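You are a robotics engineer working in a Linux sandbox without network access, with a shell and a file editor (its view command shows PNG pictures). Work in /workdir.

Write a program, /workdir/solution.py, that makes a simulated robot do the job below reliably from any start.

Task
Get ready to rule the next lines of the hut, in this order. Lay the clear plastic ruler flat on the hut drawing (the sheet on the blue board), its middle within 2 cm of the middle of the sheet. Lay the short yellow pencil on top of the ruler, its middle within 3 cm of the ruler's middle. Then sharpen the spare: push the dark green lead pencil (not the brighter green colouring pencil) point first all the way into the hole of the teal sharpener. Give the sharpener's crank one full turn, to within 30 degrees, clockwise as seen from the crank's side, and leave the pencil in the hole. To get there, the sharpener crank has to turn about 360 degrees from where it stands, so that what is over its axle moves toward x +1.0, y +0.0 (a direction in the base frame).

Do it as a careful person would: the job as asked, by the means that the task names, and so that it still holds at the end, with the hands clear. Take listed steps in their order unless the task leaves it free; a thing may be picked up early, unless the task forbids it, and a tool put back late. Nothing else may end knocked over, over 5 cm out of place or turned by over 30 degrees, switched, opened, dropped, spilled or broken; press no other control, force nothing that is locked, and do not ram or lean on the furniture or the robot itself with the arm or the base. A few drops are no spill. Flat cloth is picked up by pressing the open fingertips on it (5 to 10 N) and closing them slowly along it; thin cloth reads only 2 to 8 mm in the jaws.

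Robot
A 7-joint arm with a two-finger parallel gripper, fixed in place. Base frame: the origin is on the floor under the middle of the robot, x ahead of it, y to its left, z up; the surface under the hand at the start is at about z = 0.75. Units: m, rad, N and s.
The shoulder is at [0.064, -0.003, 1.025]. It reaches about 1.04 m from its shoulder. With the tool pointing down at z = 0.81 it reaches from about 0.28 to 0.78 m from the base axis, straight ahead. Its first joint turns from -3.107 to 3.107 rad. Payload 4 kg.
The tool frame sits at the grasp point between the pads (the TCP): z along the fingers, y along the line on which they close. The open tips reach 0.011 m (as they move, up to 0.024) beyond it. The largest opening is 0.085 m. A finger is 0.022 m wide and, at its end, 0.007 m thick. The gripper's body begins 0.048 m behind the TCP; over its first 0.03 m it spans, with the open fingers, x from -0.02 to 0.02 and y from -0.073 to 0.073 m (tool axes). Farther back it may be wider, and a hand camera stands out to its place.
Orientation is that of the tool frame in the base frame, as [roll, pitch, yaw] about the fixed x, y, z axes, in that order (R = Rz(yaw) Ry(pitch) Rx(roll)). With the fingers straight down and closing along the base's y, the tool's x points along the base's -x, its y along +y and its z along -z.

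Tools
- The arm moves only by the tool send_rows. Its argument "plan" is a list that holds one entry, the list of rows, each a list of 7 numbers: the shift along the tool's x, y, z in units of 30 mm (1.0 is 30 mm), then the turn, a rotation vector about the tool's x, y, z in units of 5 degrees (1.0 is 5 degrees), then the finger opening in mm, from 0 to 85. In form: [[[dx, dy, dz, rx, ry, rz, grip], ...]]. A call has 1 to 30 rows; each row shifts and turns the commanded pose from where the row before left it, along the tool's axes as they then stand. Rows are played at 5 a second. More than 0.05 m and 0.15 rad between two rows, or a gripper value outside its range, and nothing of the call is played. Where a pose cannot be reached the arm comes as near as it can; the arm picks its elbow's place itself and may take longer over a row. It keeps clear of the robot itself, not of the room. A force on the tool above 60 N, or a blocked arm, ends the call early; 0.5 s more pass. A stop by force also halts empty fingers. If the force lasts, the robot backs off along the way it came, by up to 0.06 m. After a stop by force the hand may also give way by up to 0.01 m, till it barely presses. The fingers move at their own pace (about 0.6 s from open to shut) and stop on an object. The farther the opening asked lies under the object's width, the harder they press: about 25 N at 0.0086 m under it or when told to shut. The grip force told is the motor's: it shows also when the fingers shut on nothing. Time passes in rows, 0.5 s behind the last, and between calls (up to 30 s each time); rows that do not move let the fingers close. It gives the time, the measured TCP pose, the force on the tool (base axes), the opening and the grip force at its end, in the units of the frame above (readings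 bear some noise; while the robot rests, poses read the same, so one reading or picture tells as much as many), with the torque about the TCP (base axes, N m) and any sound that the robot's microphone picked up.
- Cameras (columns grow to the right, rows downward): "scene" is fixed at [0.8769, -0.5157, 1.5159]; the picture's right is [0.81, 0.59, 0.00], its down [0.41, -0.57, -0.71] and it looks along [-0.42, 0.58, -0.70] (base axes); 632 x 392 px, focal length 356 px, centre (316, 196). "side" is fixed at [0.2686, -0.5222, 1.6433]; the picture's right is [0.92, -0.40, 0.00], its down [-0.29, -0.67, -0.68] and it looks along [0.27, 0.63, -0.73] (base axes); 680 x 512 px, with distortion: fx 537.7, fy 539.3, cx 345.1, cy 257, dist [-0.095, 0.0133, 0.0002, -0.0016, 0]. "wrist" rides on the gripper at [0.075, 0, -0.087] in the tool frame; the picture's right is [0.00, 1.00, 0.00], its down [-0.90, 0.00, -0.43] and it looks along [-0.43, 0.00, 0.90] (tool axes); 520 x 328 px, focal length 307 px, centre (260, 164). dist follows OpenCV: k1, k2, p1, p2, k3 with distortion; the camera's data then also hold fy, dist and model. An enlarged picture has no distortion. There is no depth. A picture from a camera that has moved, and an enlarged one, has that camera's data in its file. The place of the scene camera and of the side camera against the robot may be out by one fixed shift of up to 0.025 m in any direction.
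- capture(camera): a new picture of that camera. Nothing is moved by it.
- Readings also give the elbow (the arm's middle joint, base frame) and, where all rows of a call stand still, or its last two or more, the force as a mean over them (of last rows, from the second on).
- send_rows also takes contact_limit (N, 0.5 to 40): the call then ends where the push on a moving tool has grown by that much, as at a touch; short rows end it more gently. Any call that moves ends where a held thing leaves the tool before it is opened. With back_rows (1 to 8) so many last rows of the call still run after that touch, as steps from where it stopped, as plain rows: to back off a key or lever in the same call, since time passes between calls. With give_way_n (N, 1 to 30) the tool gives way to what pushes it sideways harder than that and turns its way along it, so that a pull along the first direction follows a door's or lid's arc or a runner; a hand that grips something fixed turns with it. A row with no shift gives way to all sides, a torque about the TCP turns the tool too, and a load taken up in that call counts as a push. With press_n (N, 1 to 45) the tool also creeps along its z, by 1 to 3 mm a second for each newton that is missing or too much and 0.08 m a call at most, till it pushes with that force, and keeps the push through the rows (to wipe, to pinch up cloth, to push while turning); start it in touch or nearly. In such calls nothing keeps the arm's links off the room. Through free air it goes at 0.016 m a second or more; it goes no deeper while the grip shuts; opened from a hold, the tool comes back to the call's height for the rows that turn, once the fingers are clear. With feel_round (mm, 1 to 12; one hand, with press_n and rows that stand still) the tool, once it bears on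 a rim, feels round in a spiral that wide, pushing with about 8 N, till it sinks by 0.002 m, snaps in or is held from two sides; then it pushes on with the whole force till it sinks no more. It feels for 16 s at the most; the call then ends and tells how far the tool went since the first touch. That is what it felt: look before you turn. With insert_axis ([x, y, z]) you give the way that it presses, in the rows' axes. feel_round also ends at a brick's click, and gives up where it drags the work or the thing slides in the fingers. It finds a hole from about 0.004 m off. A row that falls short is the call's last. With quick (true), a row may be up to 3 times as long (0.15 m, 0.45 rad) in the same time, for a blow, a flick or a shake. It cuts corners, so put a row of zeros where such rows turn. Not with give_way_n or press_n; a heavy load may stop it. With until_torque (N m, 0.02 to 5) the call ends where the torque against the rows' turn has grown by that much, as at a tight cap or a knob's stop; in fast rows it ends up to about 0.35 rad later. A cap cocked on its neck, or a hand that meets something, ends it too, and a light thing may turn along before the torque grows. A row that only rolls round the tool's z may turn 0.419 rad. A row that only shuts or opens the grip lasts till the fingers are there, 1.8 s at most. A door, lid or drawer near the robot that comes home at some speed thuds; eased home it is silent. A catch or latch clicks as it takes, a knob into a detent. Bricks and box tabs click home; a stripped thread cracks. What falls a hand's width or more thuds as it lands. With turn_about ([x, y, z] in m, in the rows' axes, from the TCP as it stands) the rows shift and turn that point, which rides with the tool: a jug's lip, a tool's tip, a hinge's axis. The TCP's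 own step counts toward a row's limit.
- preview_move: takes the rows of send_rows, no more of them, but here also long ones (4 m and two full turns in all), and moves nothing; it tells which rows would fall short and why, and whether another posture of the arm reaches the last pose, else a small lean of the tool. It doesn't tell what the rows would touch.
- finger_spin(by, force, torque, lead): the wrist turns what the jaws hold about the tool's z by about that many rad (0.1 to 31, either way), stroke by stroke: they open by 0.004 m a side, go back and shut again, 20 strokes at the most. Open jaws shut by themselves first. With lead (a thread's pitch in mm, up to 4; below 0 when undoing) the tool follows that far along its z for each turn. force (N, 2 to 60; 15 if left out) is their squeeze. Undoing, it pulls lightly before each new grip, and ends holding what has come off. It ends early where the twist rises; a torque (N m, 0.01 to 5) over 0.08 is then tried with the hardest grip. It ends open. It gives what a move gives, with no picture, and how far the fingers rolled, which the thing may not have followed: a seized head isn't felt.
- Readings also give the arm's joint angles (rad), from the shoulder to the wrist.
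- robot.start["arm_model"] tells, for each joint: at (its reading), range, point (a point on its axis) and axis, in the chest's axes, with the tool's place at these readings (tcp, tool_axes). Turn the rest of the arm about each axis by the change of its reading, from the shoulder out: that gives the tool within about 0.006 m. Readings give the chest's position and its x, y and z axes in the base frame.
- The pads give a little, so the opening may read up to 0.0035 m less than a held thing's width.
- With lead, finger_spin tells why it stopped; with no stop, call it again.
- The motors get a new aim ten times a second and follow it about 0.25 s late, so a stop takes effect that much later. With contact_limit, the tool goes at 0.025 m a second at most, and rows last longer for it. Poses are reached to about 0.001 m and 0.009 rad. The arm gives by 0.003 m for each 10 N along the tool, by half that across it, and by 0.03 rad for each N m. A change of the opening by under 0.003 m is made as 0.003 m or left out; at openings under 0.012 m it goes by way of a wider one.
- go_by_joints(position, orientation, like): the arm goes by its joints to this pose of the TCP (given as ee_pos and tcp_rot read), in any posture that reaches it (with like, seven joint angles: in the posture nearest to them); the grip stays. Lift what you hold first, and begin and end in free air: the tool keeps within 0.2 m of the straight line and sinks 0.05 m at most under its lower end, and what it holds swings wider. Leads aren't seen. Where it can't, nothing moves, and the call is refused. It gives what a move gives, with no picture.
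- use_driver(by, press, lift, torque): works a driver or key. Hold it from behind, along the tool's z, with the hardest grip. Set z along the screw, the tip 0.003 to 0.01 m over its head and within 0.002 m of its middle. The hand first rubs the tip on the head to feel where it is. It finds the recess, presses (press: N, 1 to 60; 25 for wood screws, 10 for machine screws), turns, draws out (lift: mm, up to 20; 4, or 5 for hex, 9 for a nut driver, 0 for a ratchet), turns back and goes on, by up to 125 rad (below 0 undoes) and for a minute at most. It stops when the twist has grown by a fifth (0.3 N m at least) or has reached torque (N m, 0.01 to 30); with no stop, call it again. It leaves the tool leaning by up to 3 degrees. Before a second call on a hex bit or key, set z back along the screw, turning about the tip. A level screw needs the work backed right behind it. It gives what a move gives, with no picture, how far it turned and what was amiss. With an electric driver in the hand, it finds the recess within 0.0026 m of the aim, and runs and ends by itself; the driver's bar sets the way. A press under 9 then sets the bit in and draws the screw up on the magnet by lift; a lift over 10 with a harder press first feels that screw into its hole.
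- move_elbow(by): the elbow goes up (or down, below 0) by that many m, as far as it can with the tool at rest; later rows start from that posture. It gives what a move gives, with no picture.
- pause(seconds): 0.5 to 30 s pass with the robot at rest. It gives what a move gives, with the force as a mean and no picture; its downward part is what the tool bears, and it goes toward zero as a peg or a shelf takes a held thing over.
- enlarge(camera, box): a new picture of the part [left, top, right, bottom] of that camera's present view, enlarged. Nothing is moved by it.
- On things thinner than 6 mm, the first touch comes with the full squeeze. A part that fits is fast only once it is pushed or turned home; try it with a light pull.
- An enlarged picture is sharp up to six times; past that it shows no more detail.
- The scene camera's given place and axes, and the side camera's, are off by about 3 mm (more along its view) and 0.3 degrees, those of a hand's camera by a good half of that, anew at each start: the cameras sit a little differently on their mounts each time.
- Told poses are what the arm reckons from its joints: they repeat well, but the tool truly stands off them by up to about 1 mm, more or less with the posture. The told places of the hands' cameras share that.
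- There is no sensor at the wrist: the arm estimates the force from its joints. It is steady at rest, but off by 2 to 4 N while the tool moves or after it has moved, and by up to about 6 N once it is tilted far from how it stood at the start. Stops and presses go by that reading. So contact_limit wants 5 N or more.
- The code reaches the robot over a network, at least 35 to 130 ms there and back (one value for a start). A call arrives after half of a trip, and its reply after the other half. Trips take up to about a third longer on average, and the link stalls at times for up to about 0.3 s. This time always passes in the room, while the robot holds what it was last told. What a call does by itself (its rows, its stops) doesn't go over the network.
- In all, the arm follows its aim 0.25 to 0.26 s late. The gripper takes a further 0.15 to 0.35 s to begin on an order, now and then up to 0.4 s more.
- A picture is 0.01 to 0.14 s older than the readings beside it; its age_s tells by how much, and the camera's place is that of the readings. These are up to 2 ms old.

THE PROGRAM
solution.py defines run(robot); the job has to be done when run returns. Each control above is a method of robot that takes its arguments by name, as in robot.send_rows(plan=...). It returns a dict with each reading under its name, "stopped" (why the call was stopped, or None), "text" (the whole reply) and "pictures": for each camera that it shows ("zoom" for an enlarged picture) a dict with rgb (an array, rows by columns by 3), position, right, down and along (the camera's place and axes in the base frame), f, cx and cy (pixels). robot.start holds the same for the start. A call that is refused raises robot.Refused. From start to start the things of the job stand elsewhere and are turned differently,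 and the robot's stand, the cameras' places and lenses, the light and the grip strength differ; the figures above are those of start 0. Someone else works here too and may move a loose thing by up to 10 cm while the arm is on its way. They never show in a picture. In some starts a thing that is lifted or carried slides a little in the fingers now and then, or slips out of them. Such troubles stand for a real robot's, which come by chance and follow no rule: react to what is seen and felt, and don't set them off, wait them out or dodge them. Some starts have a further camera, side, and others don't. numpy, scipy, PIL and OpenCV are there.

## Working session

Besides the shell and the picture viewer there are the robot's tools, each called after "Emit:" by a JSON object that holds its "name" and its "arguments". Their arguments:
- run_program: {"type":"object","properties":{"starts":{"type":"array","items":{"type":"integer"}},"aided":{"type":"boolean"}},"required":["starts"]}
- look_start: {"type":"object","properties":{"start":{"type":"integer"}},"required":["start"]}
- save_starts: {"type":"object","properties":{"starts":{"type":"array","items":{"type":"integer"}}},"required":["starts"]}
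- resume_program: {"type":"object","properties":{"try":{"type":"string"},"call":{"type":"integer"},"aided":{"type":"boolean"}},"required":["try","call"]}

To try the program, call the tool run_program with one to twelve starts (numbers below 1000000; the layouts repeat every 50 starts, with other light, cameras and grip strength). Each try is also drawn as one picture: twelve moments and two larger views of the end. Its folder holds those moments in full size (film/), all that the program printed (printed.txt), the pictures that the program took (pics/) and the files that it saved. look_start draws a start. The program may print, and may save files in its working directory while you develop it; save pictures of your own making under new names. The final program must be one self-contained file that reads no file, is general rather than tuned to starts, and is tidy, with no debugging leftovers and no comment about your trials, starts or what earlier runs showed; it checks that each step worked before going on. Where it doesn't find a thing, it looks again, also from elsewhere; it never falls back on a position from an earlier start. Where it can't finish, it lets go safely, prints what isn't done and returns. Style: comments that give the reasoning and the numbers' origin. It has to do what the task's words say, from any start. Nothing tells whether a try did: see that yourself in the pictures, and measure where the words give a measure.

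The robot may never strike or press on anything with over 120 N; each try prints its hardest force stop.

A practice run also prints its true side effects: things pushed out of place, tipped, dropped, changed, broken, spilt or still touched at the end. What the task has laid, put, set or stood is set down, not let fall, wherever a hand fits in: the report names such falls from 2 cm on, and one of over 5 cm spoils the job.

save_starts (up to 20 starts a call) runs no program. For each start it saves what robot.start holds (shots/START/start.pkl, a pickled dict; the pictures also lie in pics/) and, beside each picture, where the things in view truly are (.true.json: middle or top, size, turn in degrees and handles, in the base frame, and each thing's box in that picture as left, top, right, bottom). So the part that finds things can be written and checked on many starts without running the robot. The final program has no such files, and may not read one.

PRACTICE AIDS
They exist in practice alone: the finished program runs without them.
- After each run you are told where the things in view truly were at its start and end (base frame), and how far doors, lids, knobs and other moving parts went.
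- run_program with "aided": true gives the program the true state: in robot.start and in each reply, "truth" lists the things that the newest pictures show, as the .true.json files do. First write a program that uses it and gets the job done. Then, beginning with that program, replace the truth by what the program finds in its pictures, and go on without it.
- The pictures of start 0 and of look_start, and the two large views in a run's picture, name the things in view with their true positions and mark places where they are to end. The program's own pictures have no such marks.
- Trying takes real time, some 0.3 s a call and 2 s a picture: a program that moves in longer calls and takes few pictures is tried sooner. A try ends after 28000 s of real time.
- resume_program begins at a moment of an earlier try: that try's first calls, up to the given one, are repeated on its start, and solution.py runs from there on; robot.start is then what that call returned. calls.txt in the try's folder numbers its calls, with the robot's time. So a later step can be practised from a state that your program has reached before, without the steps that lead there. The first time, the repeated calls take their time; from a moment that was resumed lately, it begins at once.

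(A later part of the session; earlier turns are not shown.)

Emit:
{"name": "run_program", "arguments": {"starts": [293418,42993,148192,36836,409140,153415,766832,656985,49973,803262,530113,903945]}}

```text
start 293418: the program ran to its end; ended at 340 s after 192 calls; force stops 0; side effects: none; picture: runs/044_start293418/film.png
truly, at the start (base frame, m): clear ruler middle [0.39, 0.457, 0.751], turned 0.0 degrees; green writing pad top [0.61, 0.498, 0.763], turned -90.0 degrees; short yellow pencil middle [0.263, 0.656, 0.754], turned -90.0 degrees; green soft lead pencil middle [0.425, 0.17, 0.754], turned 19.0 degrees; hole of the pencil sharpener top [0.6, -0.196, 0.824], turned -90.0 degrees; sharpener crank middle [0.6, -0.247, 0.8], turned to 0.0 degrees (shut 0.0, open 360.0); white eraser middle [0.53, 0.245, 0.756], turned -65.0 degrees; long set square middle [0.549, -0.066, 0.751], turned -86.0 degrees
truly, at the end (base frame, m): clear ruler middle [0.606, 0.499, 0.764], turned -1.0 degrees; green writing pad top [0.61, 0.498, 0.763], turned -90.0 degrees; short yellow pencil middle [0.604, 0.496, 0.768], turned -180.0 degrees; green soft lead pencil middle [0.6, -0.121, 0.821], turned -90.0 degrees; hole of the pencil sharpener top [0.6, -0.196, 0.824], turned -90.0 degrees; sharpener crank middle [0.599, -0.247, 0.8], turned to 361.6 degrees (shut 0.0, open 360.0); long set square middle [0.549, -0.066, 0.751], turned -86.0 degrees; shavings drawer middle [0.6, -0.186, 0.768], slid to 0.0 (shut 0.0, open 0.05); even-sided set square middle [0.633, 0.064, 0.751], turned -86.0 degrees; green wax crayon middle [0.783, -0.086, 0.759], turned 0.0 degrees; red wax crayon middle [0.783, -0.04, 0.759], turned -2.0 degrees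; yellow wax crayon middle [0.787, -0.063, 0.759], turned 2.0 degrees; blue wax crayon middle [0.787, -0.109, 0.759], turned -2.0 degrees; brown wax crayon middle [0.783, -0.132, 0.759], turned 2.0 degrees; orange crayon tray middle [0.785, -0.1, 0.757], turned -90.0 degrees; pink wax crayon middle [0.787, -0.155, 0.759], turned 0.0 degrees
truly, parts that move: sharpener crank turns from 0 (shut) to 360 (open) degrees: 0 at the start, -0.7 to 361.7 on the way, 361.6 at the end; lamp shade turns from -50 (shut) to 50 (open) degrees: -0 at the start, -0 to -0 on the way, -0 at the end; shavings drawer slides from 0 (shut) to 50 (open) mm: 0 at the start, 0 to 0 on the way, 0 at the end; ink pad lid turns from 0 (shut) to 170 (open) degrees: 170 at the start, 170 to 170 on the way, 170 at the end
Done. The ruler lies 4 mm from the sheet's middle and the yellow pencil 5 mm from the ruler's; the green pencil is all the way in and the crank has turned 360 degrees.

start 42993: the program ran to its end; ended at 258 s after 152 calls; force stops 0; side effects: none; picture: runs/044_start42993/film.png
truly, at the start (base frame, m): clear ruler middle [0.304, 0.385, 0.751], turned 0.0 degrees; green writing pad top [0.61, 0.398, 0.763], turned -90.0 degrees; short yellow pencil middle [0.37, 0.586, 0.754], turned -90.0 degrees; green soft lead pencil middle [0.3, -0.199, 0.754], turned -114.0 degrees; hole of the pencil sharpener top [0.6, -0.296, 0.824], turned -90.0 degrees; sharpener crank middle [0.6, -0.347, 0.8], turned to 0.0 degrees (shut 0.0, open 360.0); long set square middle [0.549, -0.166, 0.751], turned -86.0 degrees; even-sided set square middle [0.633, -0.036, 0.751], turned -86.0 degrees; white eraser middle [0.53, 0.145, 0.756], turned -65.0 degrees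; protractor middle [0.636, 0.097, 0.751], turned -98.0 degrees; shavings drawer middle [0.6, -0.286, 0.768], slid to 0.0 (shut 0.0, open 0.05)
truly, at the end (base frame, m): clear ruler middle [0.607, 0.403, 0.764], turned -1.0 degrees; green writing pad top [0.61, 0.398, 0.763], turned -90.0 degrees; short yellow pencil middle [0.602, 0.404, 0.768], turned 179.0 degrees; green soft lead pencil middle [0.601, -0.221, 0.821], turned -91.0 degrees; hole of the pencil sharpener top [0.6, -0.296, 0.824], turned -90.0 degrees; sharpener crank middle [0.595, -0.347, 0.8], turned to 371.7 degrees (shut 0.0, open 360.0); long set square middle [0.549, -0.166, 0.751], turned -86.0 degrees; shavings drawer middle [0.6, -0.286, 0.768], slid to 0.0 (shut 0.0, open 0.05); even-sided set square middle [0.633, -0.036, 0.751], turned -86.0 degrees; green wax crayon middle [0.783, -0.186, 0.759], turned 0.0 degrees; red wax crayon middle [0.783, -0.14, 0.759], turned -2.0 degrees; yellow wax crayon middle [0.787, -0.163, 0.759], turned 2.0 degrees; blue wax crayon middle [0.787, -0.209, 0.759], turned -2.0 degrees; brown wax crayon middle [0.783, -0.232, 0.759], turned 2.0 degrees; orange crayon tray middle [0.785, -0.2, 0.757], turned -90.0 degrees; pink wax crayon middle [0.787, -0.255, 0.759], turned 0.0 degrees
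truly, parts that move: sharpener crank turns from 0 (shut) to 360 (open) degrees: 0 at the start, -0.7 to 371.8 on the way, 371.7 at the end; shavings drawer slides from 0 (shut) to 50 (open) mm: 0 at the start, 0 to 0 on the way, 0 at the end; lamp shade turns from -50 (shut) to 50 (open) degrees: -0 at the start, -0 to -0 on the way, -0 at the end; watercolour box lid turns from 0 (shut) to 115 (open) degrees: 115 at the start, 115 to 115 on the way, 115 at the end
Done. The ruler lies 3 mm from the sheet's middle and the yellow pencil 2 mm from the ruler's; the green pencil is all the way in and the crank has turned 369 degrees.

start 148192: the program ran to its end; ended at 257 s after 152 calls; force stops 0; side effects: none; picture: runs/044_start148192/film.png
truly, at the start (base frame, m): clear ruler middle [0.391, 0.276, 0.751], turned 0.0 degrees; green writing pad top [0.61, 0.498, 0.763], turned -90.0 degrees; short yellow pencil middle [0.258, 0.527, 0.754], turned -90.0 degrees; green soft lead pencil middle [0.413, 0.16, 0.754], turned 85.0 degrees; hole of the pencil sharpener top [0.6, -0.196, 0.824], turned -90.0 degrees; sharpener crank middle [0.6, -0.247, 0.8], turned to 0.0 degrees (shut 0.0, open 360.0); long set square middle [0.549, -0.066, 0.751], turned -86.0 degrees; even-sided set square middle [0.633, 0.064, 0.751], turned -86.0 degrees; shavings drawer middle [0.6, -0.186, 0.768], slid to 0.0 (shut 0.0, open 0.05); white eraser middle [0.53, 0.245, 0.756], turned -65.0 degrees; protractor middle [0.636, 0.197, 0.751], turned -98.0 degrees; red coloured pencil middle [0.735, 0.119, 0.758], turned 89.0 degrees; orange coloured pencil middle [0.754, 0.112, 0.758], turned 90.0 degrees; red wax crayon middle [0.783, -0.04, 0.759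], turned -2.0 degrees; green coloured pencil middle [0.773, 0.116, 0.758], turned 91.0 degrees; yellow wax crayon middle [0.787, -0.063, 0.759], turned 2.0 degrees
truly, at the end (base frame, m): clear ruler middle [0.609, 0.5, 0.764], turned 0.0 degrees; green writing pad top [0.61, 0.498, 0.763], turned -90.0 degrees; short yellow pencil middle [0.615, 0.503, 0.768], turned 0.0 degrees; green soft lead pencil middle [0.601, -0.121, 0.821], turned -91.0 degrees; hole of the pencil sharpener top [0.6, -0.196, 0.824], turned -90.0 degrees; sharpener crank middle [0.599, -0.247, 0.8], turned to 362.6 degrees (shut 0.0, open 360.0); long set square middle [0.549, -0.066, 0.751], turned -86.0 degrees; shavings drawer middle [0.6, -0.186, 0.768], slid to 0.0 (shut 0.0, open 0.05); even-sided set square middle [0.633, 0.064, 0.751], turned -86.0 degrees; green wax crayon middle [0.783, -0.086, 0.759], turned 0.0 degrees; red wax crayon middle [0.783, -0.04, 0.759], turned -2.0 degrees; yellow wax crayon middle [0.787, -0.063, 0.759], turned 2.0 degrees; blue wax crayon middle [0.787, -0.109, 0.759], turned -2.0 degrees; brown wax crayon middle [0.783, -0.132, 0.759], turned 2.0 degrees; orange crayon tray middle [0.785, -0.1, 0.757], turned -90.0 degrees; pink wax crayon middle [0.787, -0.155, 0.759], turned 0.0 degrees
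truly, parts that move: sharpener crank turns from 0 (shut) to 360 (open) degrees: 0 at the start, -1.7 to 362.6 on the way, 362.6 at the end; shavings drawer slides from 0 (shut) to 50 (open) mm: 0 at the start, 0 to 0 on the way, 0 at the end; ink pad lid turns from 0 (shut) to 170 (open) degrees: 170 at the start, 170 to 170 on the way, 170 at the end; lamp shade turns from -50 (shut) to 50 (open) degrees: -0 at the start, -0 to -0 on the way, -0 at the end
Done. The ruler lies 4 mm from the sheet's middle and the yellow pencil 4 mm from the ruler's; the green pencil is all the way in and the crank has turned 363 degrees.

start 36836: the program ran to its end; ended at 270 s after 166 calls; force stops 0; side effects: none; picture: runs/044_start36836/film.png
truly, at the start (base frame, m): clear ruler middle [0.368, 0.21, 0.751], turned 0.0 degrees; green writing pad top [0.61, 0.498, 0.763], turned -90.0 degrees; short yellow pencil middle [0.402, 0.549, 0.754], turned -90.0 degrees; green soft lead pencil middle [0.291, -0.022, 0.754], turned -110.0 degrees; hole of the pencil sharpener top [0.6, -0.196, 0.824], turned -90.0 degrees; sharpener crank middle [0.6, -0.247, 0.8], turned to 0.0 degrees (shut 0.0, open 360.0); lamp shade middle [0.634, 0.542, 1.272], turned to -0.0 degrees (shut -50.0, open 50.0); white eraser middle [0.53, 0.245, 0.756], turned -65.0 degrees
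truly, at the end (base frame, m): clear ruler middle [0.604, 0.495, 0.764], turned -1.0 degrees; green writing pad top [0.61, 0.498, 0.763], turned -90.0 degrees; short yellow pencil middle [0.606, 0.497, 0.768], turned 0.0 degrees; green soft lead pencil middle [0.6, -0.121, 0.821], turned -90.0 degrees; hole of the pencil sharpener top [0.6, -0.196, 0.824], turned -90.0 degrees; sharpener crank middle [0.599, -0.247, 0.8], turned to 362.0 degrees (shut 0.0, open 360.0); long set square middle [0.549, -0.066, 0.751], turned -86.0 degrees; shavings drawer middle [0.6, -0.186, 0.768], slid to 0.0 (shut 0.0, open 0.05); even-sided set square middle [0.633, 0.065, 0.751], turned -86.0 degrees; green wax crayon middle [0.783, -0.086, 0.759], turned 0.0 degrees; red wax crayon middle [0.783, -0.04, 0.759], turned -2.0 degrees; yellow wax crayon middle [0.787, -0.063, 0.759], turned 2.0 degrees; blue wax crayon middle [0.787, -0.109, 0.759], turned -2.0 degrees; brown wax crayon middle [0.783, -0.132, 0.759], turned 2.0 degrees; orange crayon tray middle [0.785, -0.1, 0.757], turned -90.0 degrees; pink wax crayon middle [0.787, -0.155, 0.759], turned 0.0 degrees
truly, parts that move: sharpener crank turns from 0 (shut) to 360 (open) degrees: 0 at the start, -0.4 to 362 on the way, 362 at the end; lamp shade turns from -50 (shut) to 50 (open) degrees: -0 at the start, -0 to -0 on the way, -0 at the end; shavings drawer slides from 0 (shut) to 50 (open) mm: 0 at the start, 0 to 0 on the way, 0 at the end; ink pad lid turns from 0 (shut) to 170 (open) degrees: 170 at the start, 170 to 170 on the way, 170 at the end
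Done. The ruler lies 4 mm from the sheet's middle and the yellow pencil 6 mm from the ruler's; the green pencil is all the way in and the crank has turned 363 degrees.

start 409140: the program ran to its end; ended at 231 s after 133 calls; force stops 0; side effects: none; picture: runs/044_start409140/film.png
truly, at the start (base frame, m): clear ruler middle [0.312, 0.156, 0.751], turned 0.0 degrees; green writing pad top [0.61, 0.498, 0.763], turned -90.0 degrees; short yellow pencil middle [0.215, 0.528, 0.754], turned -90.0 degrees; green soft lead pencil middle [0.301, 0.026, 0.754], turned 147.0 degrees; hole of the pencil sharpener top [0.6, -0.196, 0.824], turned -90.0 degrees; sharpener crank middle [0.6, -0.247, 0.8], turned to 0.0 degrees (shut 0.0, open 360.0); long set square middle [0.549, -0.066, 0.751], turned -86.0 degrees; even-sided set square middle [0.633, 0.064, 0.751], turned -86.0 degrees; white eraser middle [0.53, 0.245, 0.756], turned -65.0 degrees; protractor middle [0.636, 0.197, 0.751], turned -98.0 degrees; shavings drawer middle [0.6, -0.186, 0.768], slid to 0.0 (shut 0.0, open 0.05); red coloured pencil middle [0.735, 0.119, 0.758], turned 89.0 degrees; orange coloured pencil middle [0.754, 0.112, 0.758], turned 90.0 degrees; green coloured pencil middle [0.773, 0.116, 0.758], turned 91.0 degrees; wooden pencil tray middle [0.785, 0.115, 0.756], turned -90.0 degrees; red wax crayon middle [0.783, -0.04, 0.759], turned -2.0 degrees
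truly, at the end (base frame, m): clear ruler middle [0.604, 0.5, 0.764], turned 0.0 degrees; green writing pad top [0.61, 0.498, 0.763], turned -90.0 degrees; short yellow pencil middle [0.607, 0.5, 0.768], turned 0.0 degrees; green soft lead pencil middle [0.6, -0.121, 0.821], turned -90.0 degrees; hole of the pencil sharpener top [0.6, -0.196, 0.824], turned -90.0 degrees; sharpener crank middle [0.599, -0.247, 0.8], turned to 363.3 degrees (shut 0.0, open 360.0); long set square middle [0.549, -0.066, 0.751], turned -86.0 degrees; shavings drawer middle [0.6, -0.186, 0.768], slid to 0.0 (shut 0.0, open 0.05); even-sided set square middle [0.633, 0.064, 0.751], turned -86.0 degrees; green wax crayon middle [0.783, -0.086, 0.759], turned 0.0 degrees; red wax crayon middle [0.783, -0.04, 0.759], turned -2.0 degrees; yellow wax crayon middle [0.787, -0.063, 0.759], turned 2.0 degrees; blue wax crayon middle [0.787, -0.109, 0.759], turned -2.0 degrees; brown wax crayon middle [0.783, -0.132, 0.759], turned 2.0 degrees; orange crayon tray middle [0.785, -0.1, 0.757], turned -90.0 degrees; pink wax crayon middle [0.787, -0.155, 0.759], turned 0.0 degrees
truly, parts that move: sharpener crank turns from 0 (shut) to 360 (open) degrees: 0 at the start, 0 to 363.3 on the way, 363.3 at the end; shavings drawer slides from 0 (shut) to 50 (open) mm: 0 at the start, 0 to 0 on the way, 0 at the end; ink pad lid turns from 0 (shut) to 170 (open) degrees: 170 at the start, 170 to 170 on the way, 170 at the end; lamp shade turns from -50 (shut) to 50 (open) degrees: -0 at the start, -0 to -0 on the way, -0 at the end
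Done. The ruler lies 1 mm from the sheet's middle and the yellow pencil 5 mm from the ruler's; the green pencil is all the way in and the crank has turned 363 degrees.

start 153415: the program ran to its end; ended at 248 s after 142 calls; force stops 0; side effects: none; picture: runs/044_start153415/film.png
truly, at the start (base frame, m): clear ruler middle [0.423, 0.378, 0.751], turned 0.0 degrees; green writing pad top [0.66, 0.498, 0.763], turned -90.0 degrees; short yellow pencil middle [0.27, 0.628, 0.754], turned -90.0 degrees; green soft lead pencil middle [0.481, 0.091, 0.754], turned -114.0 degrees; hole of the pencil sharpener top [0.65, -0.196, 0.824], turned -90.0 degrees; sharpener crank middle [0.65, -0.247, 0.8], turned to 0.0 degrees (shut 0.0, open 360.0); white eraser middle [0.58, 0.245, 0.756], turned -65.0 degrees
truly, at the end (base frame, m): clear ruler middle [0.644, 0.505, 0.764], turned 0.0 degrees; green writing pad top [0.66, 0.498, 0.763], turned -90.0 degrees; short yellow pencil middle [0.651, 0.502, 0.768], turned -179.0 degrees; green soft lead pencil middle [0.65, -0.121, 0.821], turned -91.0 degrees; hole of the pencil sharpener top [0.65, -0.196, 0.824], turned -90.0 degrees; sharpener crank middle [0.649, -0.247, 0.8], turned to 361.6 degrees (shut 0.0, open 360.0); long set square middle [0.599, -0.066, 0.751], turned -86.0 degrees; shavings drawer middle [0.65, -0.186, 0.768], slid to 0.0 (shut 0.0, open 0.05); even-sided set square middle [0.683, 0.064, 0.751], turned -86.0 degrees; green wax crayon middle [0.833, -0.086, 0.759], turned 0.0 degrees; red wax crayon middle [0.833, -0.04, 0.759], turned -2.0 degrees; yellow wax crayon middle [0.837, -0.063, 0.759], turned 2.0 degrees; blue wax crayon middle [0.837, -0.109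, 0.759], turned -2.0 degrees; brown wax crayon middle [0.833, -0.132, 0.759], turned 2.0 degrees; orange crayon tray middle [0.835, -0.1, 0.757], turned -90.0 degrees; pink wax crayon middle [0.837, -0.155, 0.759], turned 0.0 degrees
truly, parts that move: sharpener crank turns from 0 (shut) to 360 (open) degrees: 0 at the start, -3.7 to 361.7 on the way, 361.6 at the end; lamp shade turns from -50 (shut) to 50 (open) degrees: -0 at the start, -0 to -0 on the way, -0 at the end; shavings drawer slides from 0 (shut) to 50 (open) mm: 0 at the start, 0 to 0 on the way, 0 at the end; ink pad lid turns from 0 (shut) to 170 (open) degrees: 170 at the start, 170 to 170 on the way, 170 at the end
Done. The ruler lies 3 mm from the sheet's middle and the yellow pencil 14 mm from the ruler's; the green pencil is all the way in and the crank has turned 363 degrees.

start 766832: the program ran to its end; ended at 360 s after 212 calls; force stops 0; side effects: none; picture: runs/044_start766832/film.png
truly, at the start (base frame, m): clear ruler middle [0.477, 0.299, 0.751], turned 0.0 degrees; green writing pad top [0.61, 0.498, 0.763], turned -90.0 degrees; short yellow pencil middle [0.385, 0.748, 0.754], turned -90.0 degrees; green soft lead pencil middle [0.403, 0.213, 0.754], turned 40.0 degrees; hole of the pencil sharpener top [0.6, -0.196, 0.824], turned -90.0 degrees; sharpener crank middle [0.6, -0.247, 0.8], turned to 0.0 degrees (shut 0.0, open 360.0)
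truly, at the end (base frame, m): clear ruler middle [0.61, 0.502, 0.764], turned 0.0 degrees; green writing pad top [0.61, 0.498, 0.763], turned -90.0 degrees; short yellow pencil middle [0.61, 0.503, 0.768], turned -180.0 degrees; green soft lead pencil middle [0.6, -0.121, 0.821], turned -90.0 degrees; hole of the pencil sharpener top [0.6, -0.196, 0.824], turned -90.0 degrees; sharpener crank middle [0.6, -0.247, 0.8], turned to 360.7 degrees (shut 0.0, open 360.0); long set square middle [0.549, -0.066, 0.751], turned -86.0 degrees; shavings drawer middle [0.6, -0.186, 0.768], slid to 0.0 (shut 0.0, open 0.05); even-sided set square middle [0.633, 0.064, 0.751], turned -86.0 degrees; green wax crayon middle [0.783, -0.086, 0.759], turned 0.0 degrees; red wax crayon middle [0.783, -0.04, 0.759], turned -2.0 degrees; yellow wax crayon middle [0.787, -0.063, 0.759], turned 2.0 degrees; blue wax crayon middle [0.787, -0.109, 0.759], turned -2.0 degrees; brown wax crayon middle [0.783, -0.132, 0.759], turned 2.0 degrees; orange crayon tray middle [0.785, -0.1, 0.757], turned -90.0 degrees; pink wax crayon middle [0.787, -0.155, 0.759], turned 0.0 degrees
truly, parts that move: sharpener crank turns from 0 (shut) to 360 (open) degrees: 0 at the start, -3.9 to 360.7 on the way, 360.7 at the end; lamp shade turns from -50 (shut) to 50 (open) degrees: -0 at the start, -0 to -0 on the way, -0 at the end; shavings drawer slides from 0 (shut) to 50 (open) mm: 0 at the start, 0 to 0 on the way, 0 at the end; ink pad lid turns from 0 (shut) to 170 (open) degrees: 170 at the start, 170 to 170 on the way, 170 at the end; watercolour box lid turns from 0 (shut) to 115 (open) degrees: 115 at the start, 115 to 115 on the way, 115 at the end
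Done. The ruler lies 4 mm from the sheet's middle and the yellow pencil 7 mm from the ruler's; the green pencil is all the way in and the crank has turned 363 degrees.

start 656985: the program ran to its end; ended at 240 s after 137 calls; force stops 0; side effects: none; picture: runs/044_start656985/film.png
truly, at the start (base frame, m): clear ruler middle [0.356, 0.226, 0.751], turned 0.0 degrees; green writing pad top [0.61, 0.498, 0.763], turned -90.0 degrees; short yellow pencil middle [0.463, 0.472, 0.754], turned -90.0 degrees; green soft lead pencil middle [0.492, 0.111, 0.754], turned 68.0 degrees; hole of the pencil sharpener top [0.6, -0.196, 0.824], turned -90.0 degrees; sharpener crank middle [0.6, -0.247, 0.8], turned to 0.0 degrees (shut 0.0, open 360.0); long set square middle [0.549, -0.066, 0.751], turned -86.0 degrees; shavings drawer middle [0.6, -0.186, 0.768], slid to 0.0 (shut 0.0, open 0.05); even-sided set square middle [0.633, 0.064, 0.751], turned -86.0 degrees; right table drawer middle [0.415, 0.07, 0.647], slid to 0.0 (shut 0.0, open 0.32); white eraser middle [0.53, 0.245, 0.756], turned -65.0 degrees; protractor middle [0.636, 0.197, 0.751], turned -98.0 degrees; red wax crayon middle [0.783, -0.04, 0.759], turned -2.0 degrees; green wax crayon middle [0.783, -0.086, 0.759], turned 0.0 degrees; yellow wax crayon middle [0.787, -0.063, 0.759], turned 2.0 degrees; red coloured pencil middle [0.735, 0.119, 0.758], turned 89.0 degrees
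truly, at the end (base frame, m): clear ruler middle [0.605, 0.502, 0.764], turned -1.0 degrees; green writing pad top [0.61, 0.498, 0.763], turned -90.0 degrees; short yellow pencil middle [0.614, 0.501, 0.768], turned 1.0 degrees; green soft lead pencil middle [0.601, -0.121, 0.821], turned -91.0 degrees; hole of the pencil sharpener top [0.6, -0.196, 0.824], turned -90.0 degrees; sharpener crank middle [0.598, -0.247, 0.8], turned to 364.9 degrees (shut 0.0, open 360.0); long set square middle [0.549, -0.066, 0.751], turned -86.0 degrees; shavings drawer middle [0.6, -0.186, 0.768], slid to 0.0 (shut 0.0, open 0.05); even-sided set square middle [0.633, 0.064, 0.751], turned -86.0 degrees; green wax crayon middle [0.783, -0.086, 0.759], turned 0.0 degrees; red wax crayon middle [0.783, -0.04, 0.759], turned -2.0 degrees; yellow wax crayon middle [0.787, -0.063, 0.759], turned 2.0 degrees; blue wax crayon middle [0.787, -0.109, 0.759], turned -2.0 degrees; brown wax crayon middle [0.783, -0.132, 0.759], turned 2.0 degrees; orange crayon tray middle [0.785, -0.1, 0.757], turned -90.0 degrees; pink wax crayon middle [0.787, -0.155, 0.759], turned 0.0 degrees
truly, parts that move: sharpener crank turns from 0 (shut) to 360 (open) degrees: 0 at the start, -4.1 to 365.1 on the way, 364.9 at the end; shavings drawer slides from 0 (shut) to 50 (open) mm: 0 at the start, 0 to 0 on the way, 0 at the end; right table drawer slides from 0 (shut) to 320 (open) mm: 0 at the start, 0 to 0 on the way, 0 at the end; ink pad lid turns from 0 (shut) to 170 (open) degrees: 170 at the start, 170 to 170 on the way, 170 at the end
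Done. The ruler lies 2 mm from the sheet's middle and the yellow pencil 1 mm from the ruler's; the green pencil is all the way in and the crank has turned 366 degrees.

start 49973: the program ran to its end; ended at 241 s after 146 calls; force stops 0; side effects: none; picture: runs/044_start49973/film.png
truly, at the start (base frame, m): clear ruler middle [0.469, 0.189, 0.751], turned 0.0 degrees; green writing pad top [0.66, 0.548, 0.763], turned -90.0 degrees; short yellow pencil middle [0.354, 0.46, 0.754], turned -90.0 degrees; green soft lead pencil middle [0.305, 0.003, 0.754], turned 1.0 degrees; hole of the pencil sharpener top [0.65, -0.146, 0.824], turned -90.0 degrees; sharpener crank middle [0.65, -0.197, 0.8], turned to 0.0 degrees (shut 0.0, open 360.0); long set square middle [0.599, -0.016, 0.751], turned -86.0 degrees; shavings drawer middle [0.65, -0.136, 0.768], slid to 0.0 (shut 0.0, open 0.05); even-sided set square middle [0.683, 0.114, 0.751], turned -86.0 degrees; white eraser middle [0.58, 0.295, 0.756], turned -65.0 degrees; protractor middle [0.686, 0.247, 0.751], turned -98.0 degrees; red coloured pencil middle [0.785, 0.169, 0.758], turned 89.0 degrees
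truly, at the end (base frame, m): clear ruler middle [0.658, 0.552, 0.764], turned 0.0 degrees; green writing pad top [0.66, 0.548, 0.763], turned -90.0 degrees; short yellow pencil middle [0.659, 0.55, 0.768], turned 179.0 degrees; green soft lead pencil middle [0.651, -0.071, 0.821], turned -91.0 degrees; hole of the pencil sharpener top [0.65, -0.146, 0.824], turned -90.0 degrees; sharpener crank middle [0.649, -0.197, 0.8], turned to 362.9 degrees (shut 0.0, open 360.0); long set square middle [0.599, -0.016, 0.751], turned -86.0 degrees; shavings drawer middle [0.65, -0.136, 0.768], slid to 0.0 (shut 0.0, open 0.05); even-sided set square middle [0.683, 0.114, 0.751], turned -86.0 degrees; green wax crayon middle [0.833, -0.036, 0.759], turned 0.0 degrees; red wax crayon middle [0.833, 0.01, 0.759], turned -2.0 degrees; yellow wax crayon middle [0.837, -0.013, 0.759], turned 2.0 degrees; brown wax crayon middle [0.833, -0.082, 0.759], turned 2.0 degrees; blue wax crayon middle [0.837, -0.059, 0.759], turned -2.0 degrees; orange crayon tray middle [0.835, -0.05, 0.757], turned -90.0 degrees; pink wax crayon middle [0.837, -0.105, 0.759], turned 0.0 degrees
truly, parts that move: sharpener crank turns from 0 (shut) to 360 (open) degrees: 0 at the start, -2.1 to 362.9 on the way, 362.9 at the end; shavings drawer slides from 0 (shut) to 50 (open) mm: 0 at the start, 0 to 0 on the way, 0 at the end; lamp shade turns from -50 (shut) to 50 (open) degrees: -0 at the start, -0 to -0 on the way, -0 at the end; ink pad lid turns from 0 (shut) to 170 (open) degrees: 170 at the start, 170 to 170 on the way, 170 at the end
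Done. The ruler lies 3 mm from the sheet's middle and the yellow pencil 8 mm from the ruler's; the green pencil is all the way in and the crank has turned 363 degrees.

start 803262: the program ran to its end; ended at 310 s after 185 calls; force stops 0; side effects: none; picture: runs/044_start803262/film.png
truly, at the start (base frame, m): clear ruler middle [0.605, -0.035, 0.751], turned -45.0 degrees; green writing pad top [0.924, -0.008, 0.763], turned -135.0 degrees; short yellow pencil middle [0.87, 0.241, 0.754], turned -135.0 degrees; green soft lead pencil middle [0.417, -0.163, 0.754], turned 137.0 degrees; hole of the pencil sharpener top [0.427, -0.492, 0.824], turned -135.0 degrees; sharpener crank middle [0.391, -0.528, 0.8], turned to 0.0 degrees (shut 0.0, open 360.0); white eraser middle [0.689, -0.131, 0.756], turned -110.0 degrees
truly, at the end (base frame, m): clear ruler middle [0.924, -0.001, 0.764], turned 1.0 degrees; green writing pad top [0.924, -0.008, 0.763], turned -135.0 degrees; short yellow pencil middle [0.916, -0.001, 0.768], turned 180.0 degrees; green soft lead pencil middle [0.48, -0.438, 0.821], turned -135.0 degrees; hole of the pencil sharpener top [0.427, -0.492, 0.824], turned -135.0 degrees; sharpener crank middle [0.391, -0.528, 0.8], turned to 361.4 degrees (shut 0.0, open 360.0); long set square middle [0.483, -0.364, 0.751], turned -131.0 degrees; shavings drawer middle [0.434, -0.485, 0.768], slid to 0.0 (shut 0.0, open 0.05); even-sided set square middle [0.635, -0.331, 0.751], turned -131.0 degrees; green wax crayon middle [0.634, -0.544, 0.759], turned -45.0 degrees; brown wax crayon middle [0.602, -0.576, 0.759], turned -43.0 degrees; blue wax crayon middle [0.621, -0.563, 0.759], turned -47.0 degrees; red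 wax crayon middle [0.667, -0.511, 0.759], turned -47.0 degrees; yellow wax crayon middle [0.653, -0.53, 0.759], turned -43.0 degrees; orange crayon tray middle [0.626, -0.555, 0.757], turned -135.0 degrees; pink wax crayon middle [0.588, -0.595, 0.759], turned -45.0 degrees
truly, parts that move: sharpener crank turns from 0 (shut) to 360 (open) degrees: 0 at the start, -1.4 to 361.5 on the way, 361.4 at the end; shavings drawer slides from 0 (shut) to 50 (open) mm: 0 at the start, 0 to 0 on the way, 0 at the end; lamp shade turns from -50 (shut) to 50 (open) degrees: -0 at the start, -0 to -0 on the way, -0 at the end; ink pad lid turns from 0 (shut) to 170 (open) degrees: 170 at the start, 170 to 170 on the way, 170 at the end; watercolour box lid turns from 0 (shut) to 115 (open) degrees: 115 at the start, 115 to 115 on the way, 115 at the end
Done. The ruler lies 3 mm from the sheet's middle and the yellow pencil 1 mm from the ruler's; the green pencil is all the way in and the crank has turned 363 degrees.

start 530113: the program ran to its end; ended at 226 s after 137 calls; force stops 0; side effects: none; picture: runs/044_start530113/film.png
truly, at the start (base frame, m): clear ruler middle [0.311, 0.396, 0.751], turned 0.0 degrees; green writing pad top [0.66, 0.548, 0.763], turned -90.0 degrees; short yellow pencil middle [0.284, 0.5, 0.754], turned -90.0 degrees; green soft lead pencil middle [0.466, 0.32, 0.754], turned 68.0 degrees; hole of the pencil sharpener top [0.65, -0.146, 0.824], turned -90.0 degrees; sharpener crank middle [0.65, -0.197, 0.8], turned to 0.0 degrees (shut 0.0, open 360.0); long set square middle [0.599, -0.016, 0.751], turned -86.0 degrees; shavings drawer middle [0.65, -0.136, 0.768], slid to 0.0 (shut 0.0, open 0.05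); even-sided set square middle [0.683, 0.114, 0.751], turned -86.0 degrees
truly, at the end (base frame, m): clear ruler middle [0.656, 0.55, 0.764], turned 0.0 degrees; green writing pad top [0.66, 0.547, 0.763], turned -90.0 degrees; short yellow pencil middle [0.653, 0.548, 0.768], turned 178.0 degrees; green soft lead pencil middle [0.65, -0.071, 0.821], turned -89.0 degrees; hole of the pencil sharpener top [0.65, -0.146, 0.824], turned -90.0 degrees; sharpener crank middle [0.648, -0.197, 0.8], turned to 363.7 degrees (shut 0.0, open 360.0); long set square middle [0.599, -0.016, 0.751], turned -86.0 degrees; shavings drawer middle [0.65, -0.136, 0.768], slid to 0.0 (shut 0.0, open 0.05); even-sided set square middle [0.683, 0.114, 0.751], turned -86.0 degrees; green wax crayon middle [0.833, -0.036, 0.759], turned 0.0 degrees; red wax crayon middle [0.833, 0.01, 0.759], turned -2.0 degrees; yellow wax crayon middle [0.837, -0.013, 0.759], turned 2.0 degrees; brown wax crayon middle [0.833, -0.082, 0.759], turned 2.0 degrees; blue wax crayon middle [0.837, -0.059, 0.759], turned -2.0 degrees; orange crayon tray middle [0.835, -0.05, 0.757], turned -90.0 degrees; pink wax crayon middle [0.837, -0.105, 0.759], turned 0.0 degrees
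truly, parts that move: sharpener crank turns from 0 (shut) to 360 (open) degrees: 0 at the start, -0.4 to 363.7 on the way, 363.7 at the end; shavings drawer slides from 0 (shut) to 50 (open) mm: 0 at the start, 0 to 0 on the way, 0 at the end; ink pad lid turns from 0 (shut) to 170 (open) degrees: 170 at the start, 170 to 170 on the way, 170 at the end; lamp shade turns from -50 (shut) to 50 (open) degrees: -0 at the start, -0 to -0 on the way, -0 at the end
Done. The ruler lies 3 mm from the sheet's middle and the yellow pencil 4 mm from the ruler's; the green pencil is all the way in and the crank has turned 363 degrees.

start 903945: the program ran to its end; ended at 450 s after 301 calls; force stops 0; side effects: none; picture: runs/044_start903945/film.png
truly, at the start (base frame, m): clear ruler middle [0.337, 0.278, 0.751], turned 0.0 degrees; green writing pad top [0.66, 0.548, 0.763], turned -90.0 degrees; short yellow pencil middle [0.527, 0.525, 0.754], turned -90.0 degrees; green soft lead pencil middle [0.466, 0.394, 0.754], turned -98.0 degrees; hole of the pencil sharpener top [0.65, -0.146, 0.824], turned -90.0 degrees; sharpener crank middle [0.65, -0.197, 0.8], turned to 0.0 degrees (shut 0.0, open 360.0); shavings drawer middle [0.65, -0.136, 0.768], slid to 0.0 (shut 0.0, open 0.05); long set square middle [0.599, -0.016, 0.751], turned -86.0 degrees
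truly, at the end (base frame, m): clear ruler middle [0.639, 0.566, 0.764], turned 6.0 degrees; green writing pad top [0.66, 0.548, 0.763], turned -90.0 degrees; short yellow pencil middle [0.633, 0.552, 0.769], turned 178.0 degrees; green soft lead pencil middle [0.651, -0.071, 0.821], turned -91.0 degrees; hole of the pencil sharpener top [0.65, -0.146, 0.824], turned -90.0 degrees; sharpener crank middle [0.649, -0.197, 0.8], turned to 361.4 degrees (shut 0.0, open 360.0); red coloured pencil middle [0.785, 0.169, 0.758], turned 89.0 degrees; orange coloured pencil middle [0.804, 0.162, 0.758], turned 90.0 degrees; green coloured pencil middle [0.823, 0.166, 0.758], turned 91.0 degrees; protractor middle [0.686, 0.247, 0.751], turned -98.0 degrees; even-sided set square middle [0.683, 0.114, 0.751], turned -86.0 degrees; blue coloured pencil middle [0.842, 0.169, 0.758], turned 89.0 degrees; wooden pencil tray middle [0.835, 0.165, 0.756], turned -90.0 degrees; purple coloured pencil middle [0.861, 0.162, 0.758], turned 90.0 degrees; brown coloured pencil middle [0.88, 0.166, 0.758], turned 91.0 degrees; white eraser middle [0.58, 0.295, 0.756], turned -65.0 degrees
truly, parts that move: sharpener crank turns from 0 (shut) to 360 (open) degrees: 0 at the start, -4.1 to 361.4 on the way, 361.4 at the end; shavings drawer slides from 0 (shut) to 50 (open) mm: 0 at the start, 0 to 0 on the way, 0 at the end; ink pad lid turns from 0 (shut) to 170 (open) degrees: 170 at the start, 170 to 170 on the way, 170 at the end; lamp shade turns from -50 (shut) to 50 (open) degrees: -0 at the start, -0 to -0 on the way, -0 at the end
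Stopped: the ruler is not to be seen. Not done: check the ruler; check the yellow pencil; check the green pencil
```

```bash
cd /workdir; cat > dev/seq.py <<'EOF'
import glob,json,sys,re
for r in sys.argv[1:]:
    calls=[l.split()[-1] for l in open(r+'/calls.txt') if re.match(r'\d+ ',l)]
    js=sorted(glob.glob(r+'/pics/*zoom*.json')); out=[]; k=0; n=0
    for c in calls:
        if c=='enlarge':
            d=json.load(open(js[k])); k+=1; z=d['position'][2]
            if k>15: out.append(f"{n}{'_' if z<0.96 else '^'}")
            n=0
        else: n+=1
    print(r[9:].ljust(12),' '.join(out))
EOF
python dev/seq.py runs/044*
```

```text
start148192  1^ 2_ 5^ 2_ 5^ 2_ 14^ 1^ 1^ 2_ 15^ 1^ 1^ 1^ 1^ 2_ 6_ 6_ 7^ 1^ 16^ 1^ 1^ 1^ 1^
start153415  1^ 2_ 5^ 2_ 5^ 2_ 14^ 1^ 1^ 2_ 16^ 1^ 1^ 2_ 4_ 4_ 6^ 1^ 14^ 1^ 1^ 1^ 1^
start293418  1^ 2_ 5^ 2_ 5^ 2_ 8^ 2_ 5^ 2_ 8^ 2_ 5^ 2_ 5^ 2_ 13^ 1^ 1^ 2_ 14^ 1^ 1^ 4_ 4_ 4_ 6^ 1^ 14^ 1^ 1^ 1^ 1^
start36836   1^ 2_ 4^ 1^ 7^ 2_ 5^ 2_ 5^ 2_ 17^ 1^ 1^ 2_ 14^ 1^ 1^ 2_ 5_ 7_ 6^ 1^ 15^ 1^ 1^ 1^ 1^
start409140  1^ 2_ 5^ 2_ 12^ 1^ 1^ 2_ 13^ 1^ 1^ 2_ 4_ 5_ 7^ 1^ 16^ 1^ 1^ 1^ 1^
start42993   1^ 2_ 4^ 1^ 2_ 5^ 2_ 13^ 1^ 1^ 3_ 4^ 2_ 14^ 1^ 1^ 2_ 4_ 7_ 6^ 1^ 14^ 1^ 1^ 1^ 1^
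start49973   1^ 2_ 5^ 2_ 5^ 2_ 14^ 1^ 1^ 2_ 14^ 1^ 1^ 2_ 4_ 7_ 7^ 1^ 15^ 1^ 1^ 1^ 1^
start530113  1^ 1^ 2_ 5^ 2_ 12^ 1^ 1^ 2_ 15^ 1^ 1^ 2_ 4_ 8_ 6^ 1^ 15^ 1^ 1^ 1^ 1^
start656985  1^ 2_ 5^ 2_ 13^ 1^ 1^ 2_ 15^ 1^ 1^ 2_ 4_ 8_ 6^ 1^ 14^ 2^ 1^ 1^ 1^
start766832  1^ 2_ 5^ 2_ 5^ 2_ 5^ 2_ 14^ 1^ 1^ 2_ 10^ 2_ 14^ 1^ 1^ 2_ 4_ 7_ 17^ 1^ 1^ 1^ 1^ 4_ 4_ 7_ 6^ 1^ 16^ 1^ 1^ 1^ 1^
start803262  1^ 2_ 5^ 2_ 5^ 2_ 8^ 2_ 5^ 2_ 14^ 1^ 1^ 5_ 11^ 1^ 2_ 13^ 1^ 1^ 2_ 4_ 8_ 6^ 1^ 15^ 1^ 1^ 1^ 1^
start903945  1^ 2_ 5^ 2_ 13^ 1^ 1^ 2_ 11^ 3_ 16^ 1^ 1^ 5_ 4_ 5_ 6^ 1^ 15^ 1^ 1^ 1^ 1^ 1^ 1^ 1^ 1^ 1^ 1^ 1^ 1^ 1^ 1^ 1^ 1^ 1^ 1^ 1^ 1^ 1^ 1^ 1^ 1^ 1^ 1^ 1^ 1^ 1^ 1^ 1^ 1^ 1^ 1^ 1^ 1^ 1^ 1^ 1^ 1^ 1^ 1^ 1^ 1^ 1^ 1^ 1^ 1^ 1^ 1^ 1^ 1^ 1^ 1^ 1^ 1^ 1^ 1^ 1^ 1^ 1^ 1^ 1^ 1^ 1^ 1^ 1^ 1^ 1^ 1^ 1^ 1^ 1^ 1^ 1^ 1^ 1^ 1^
```

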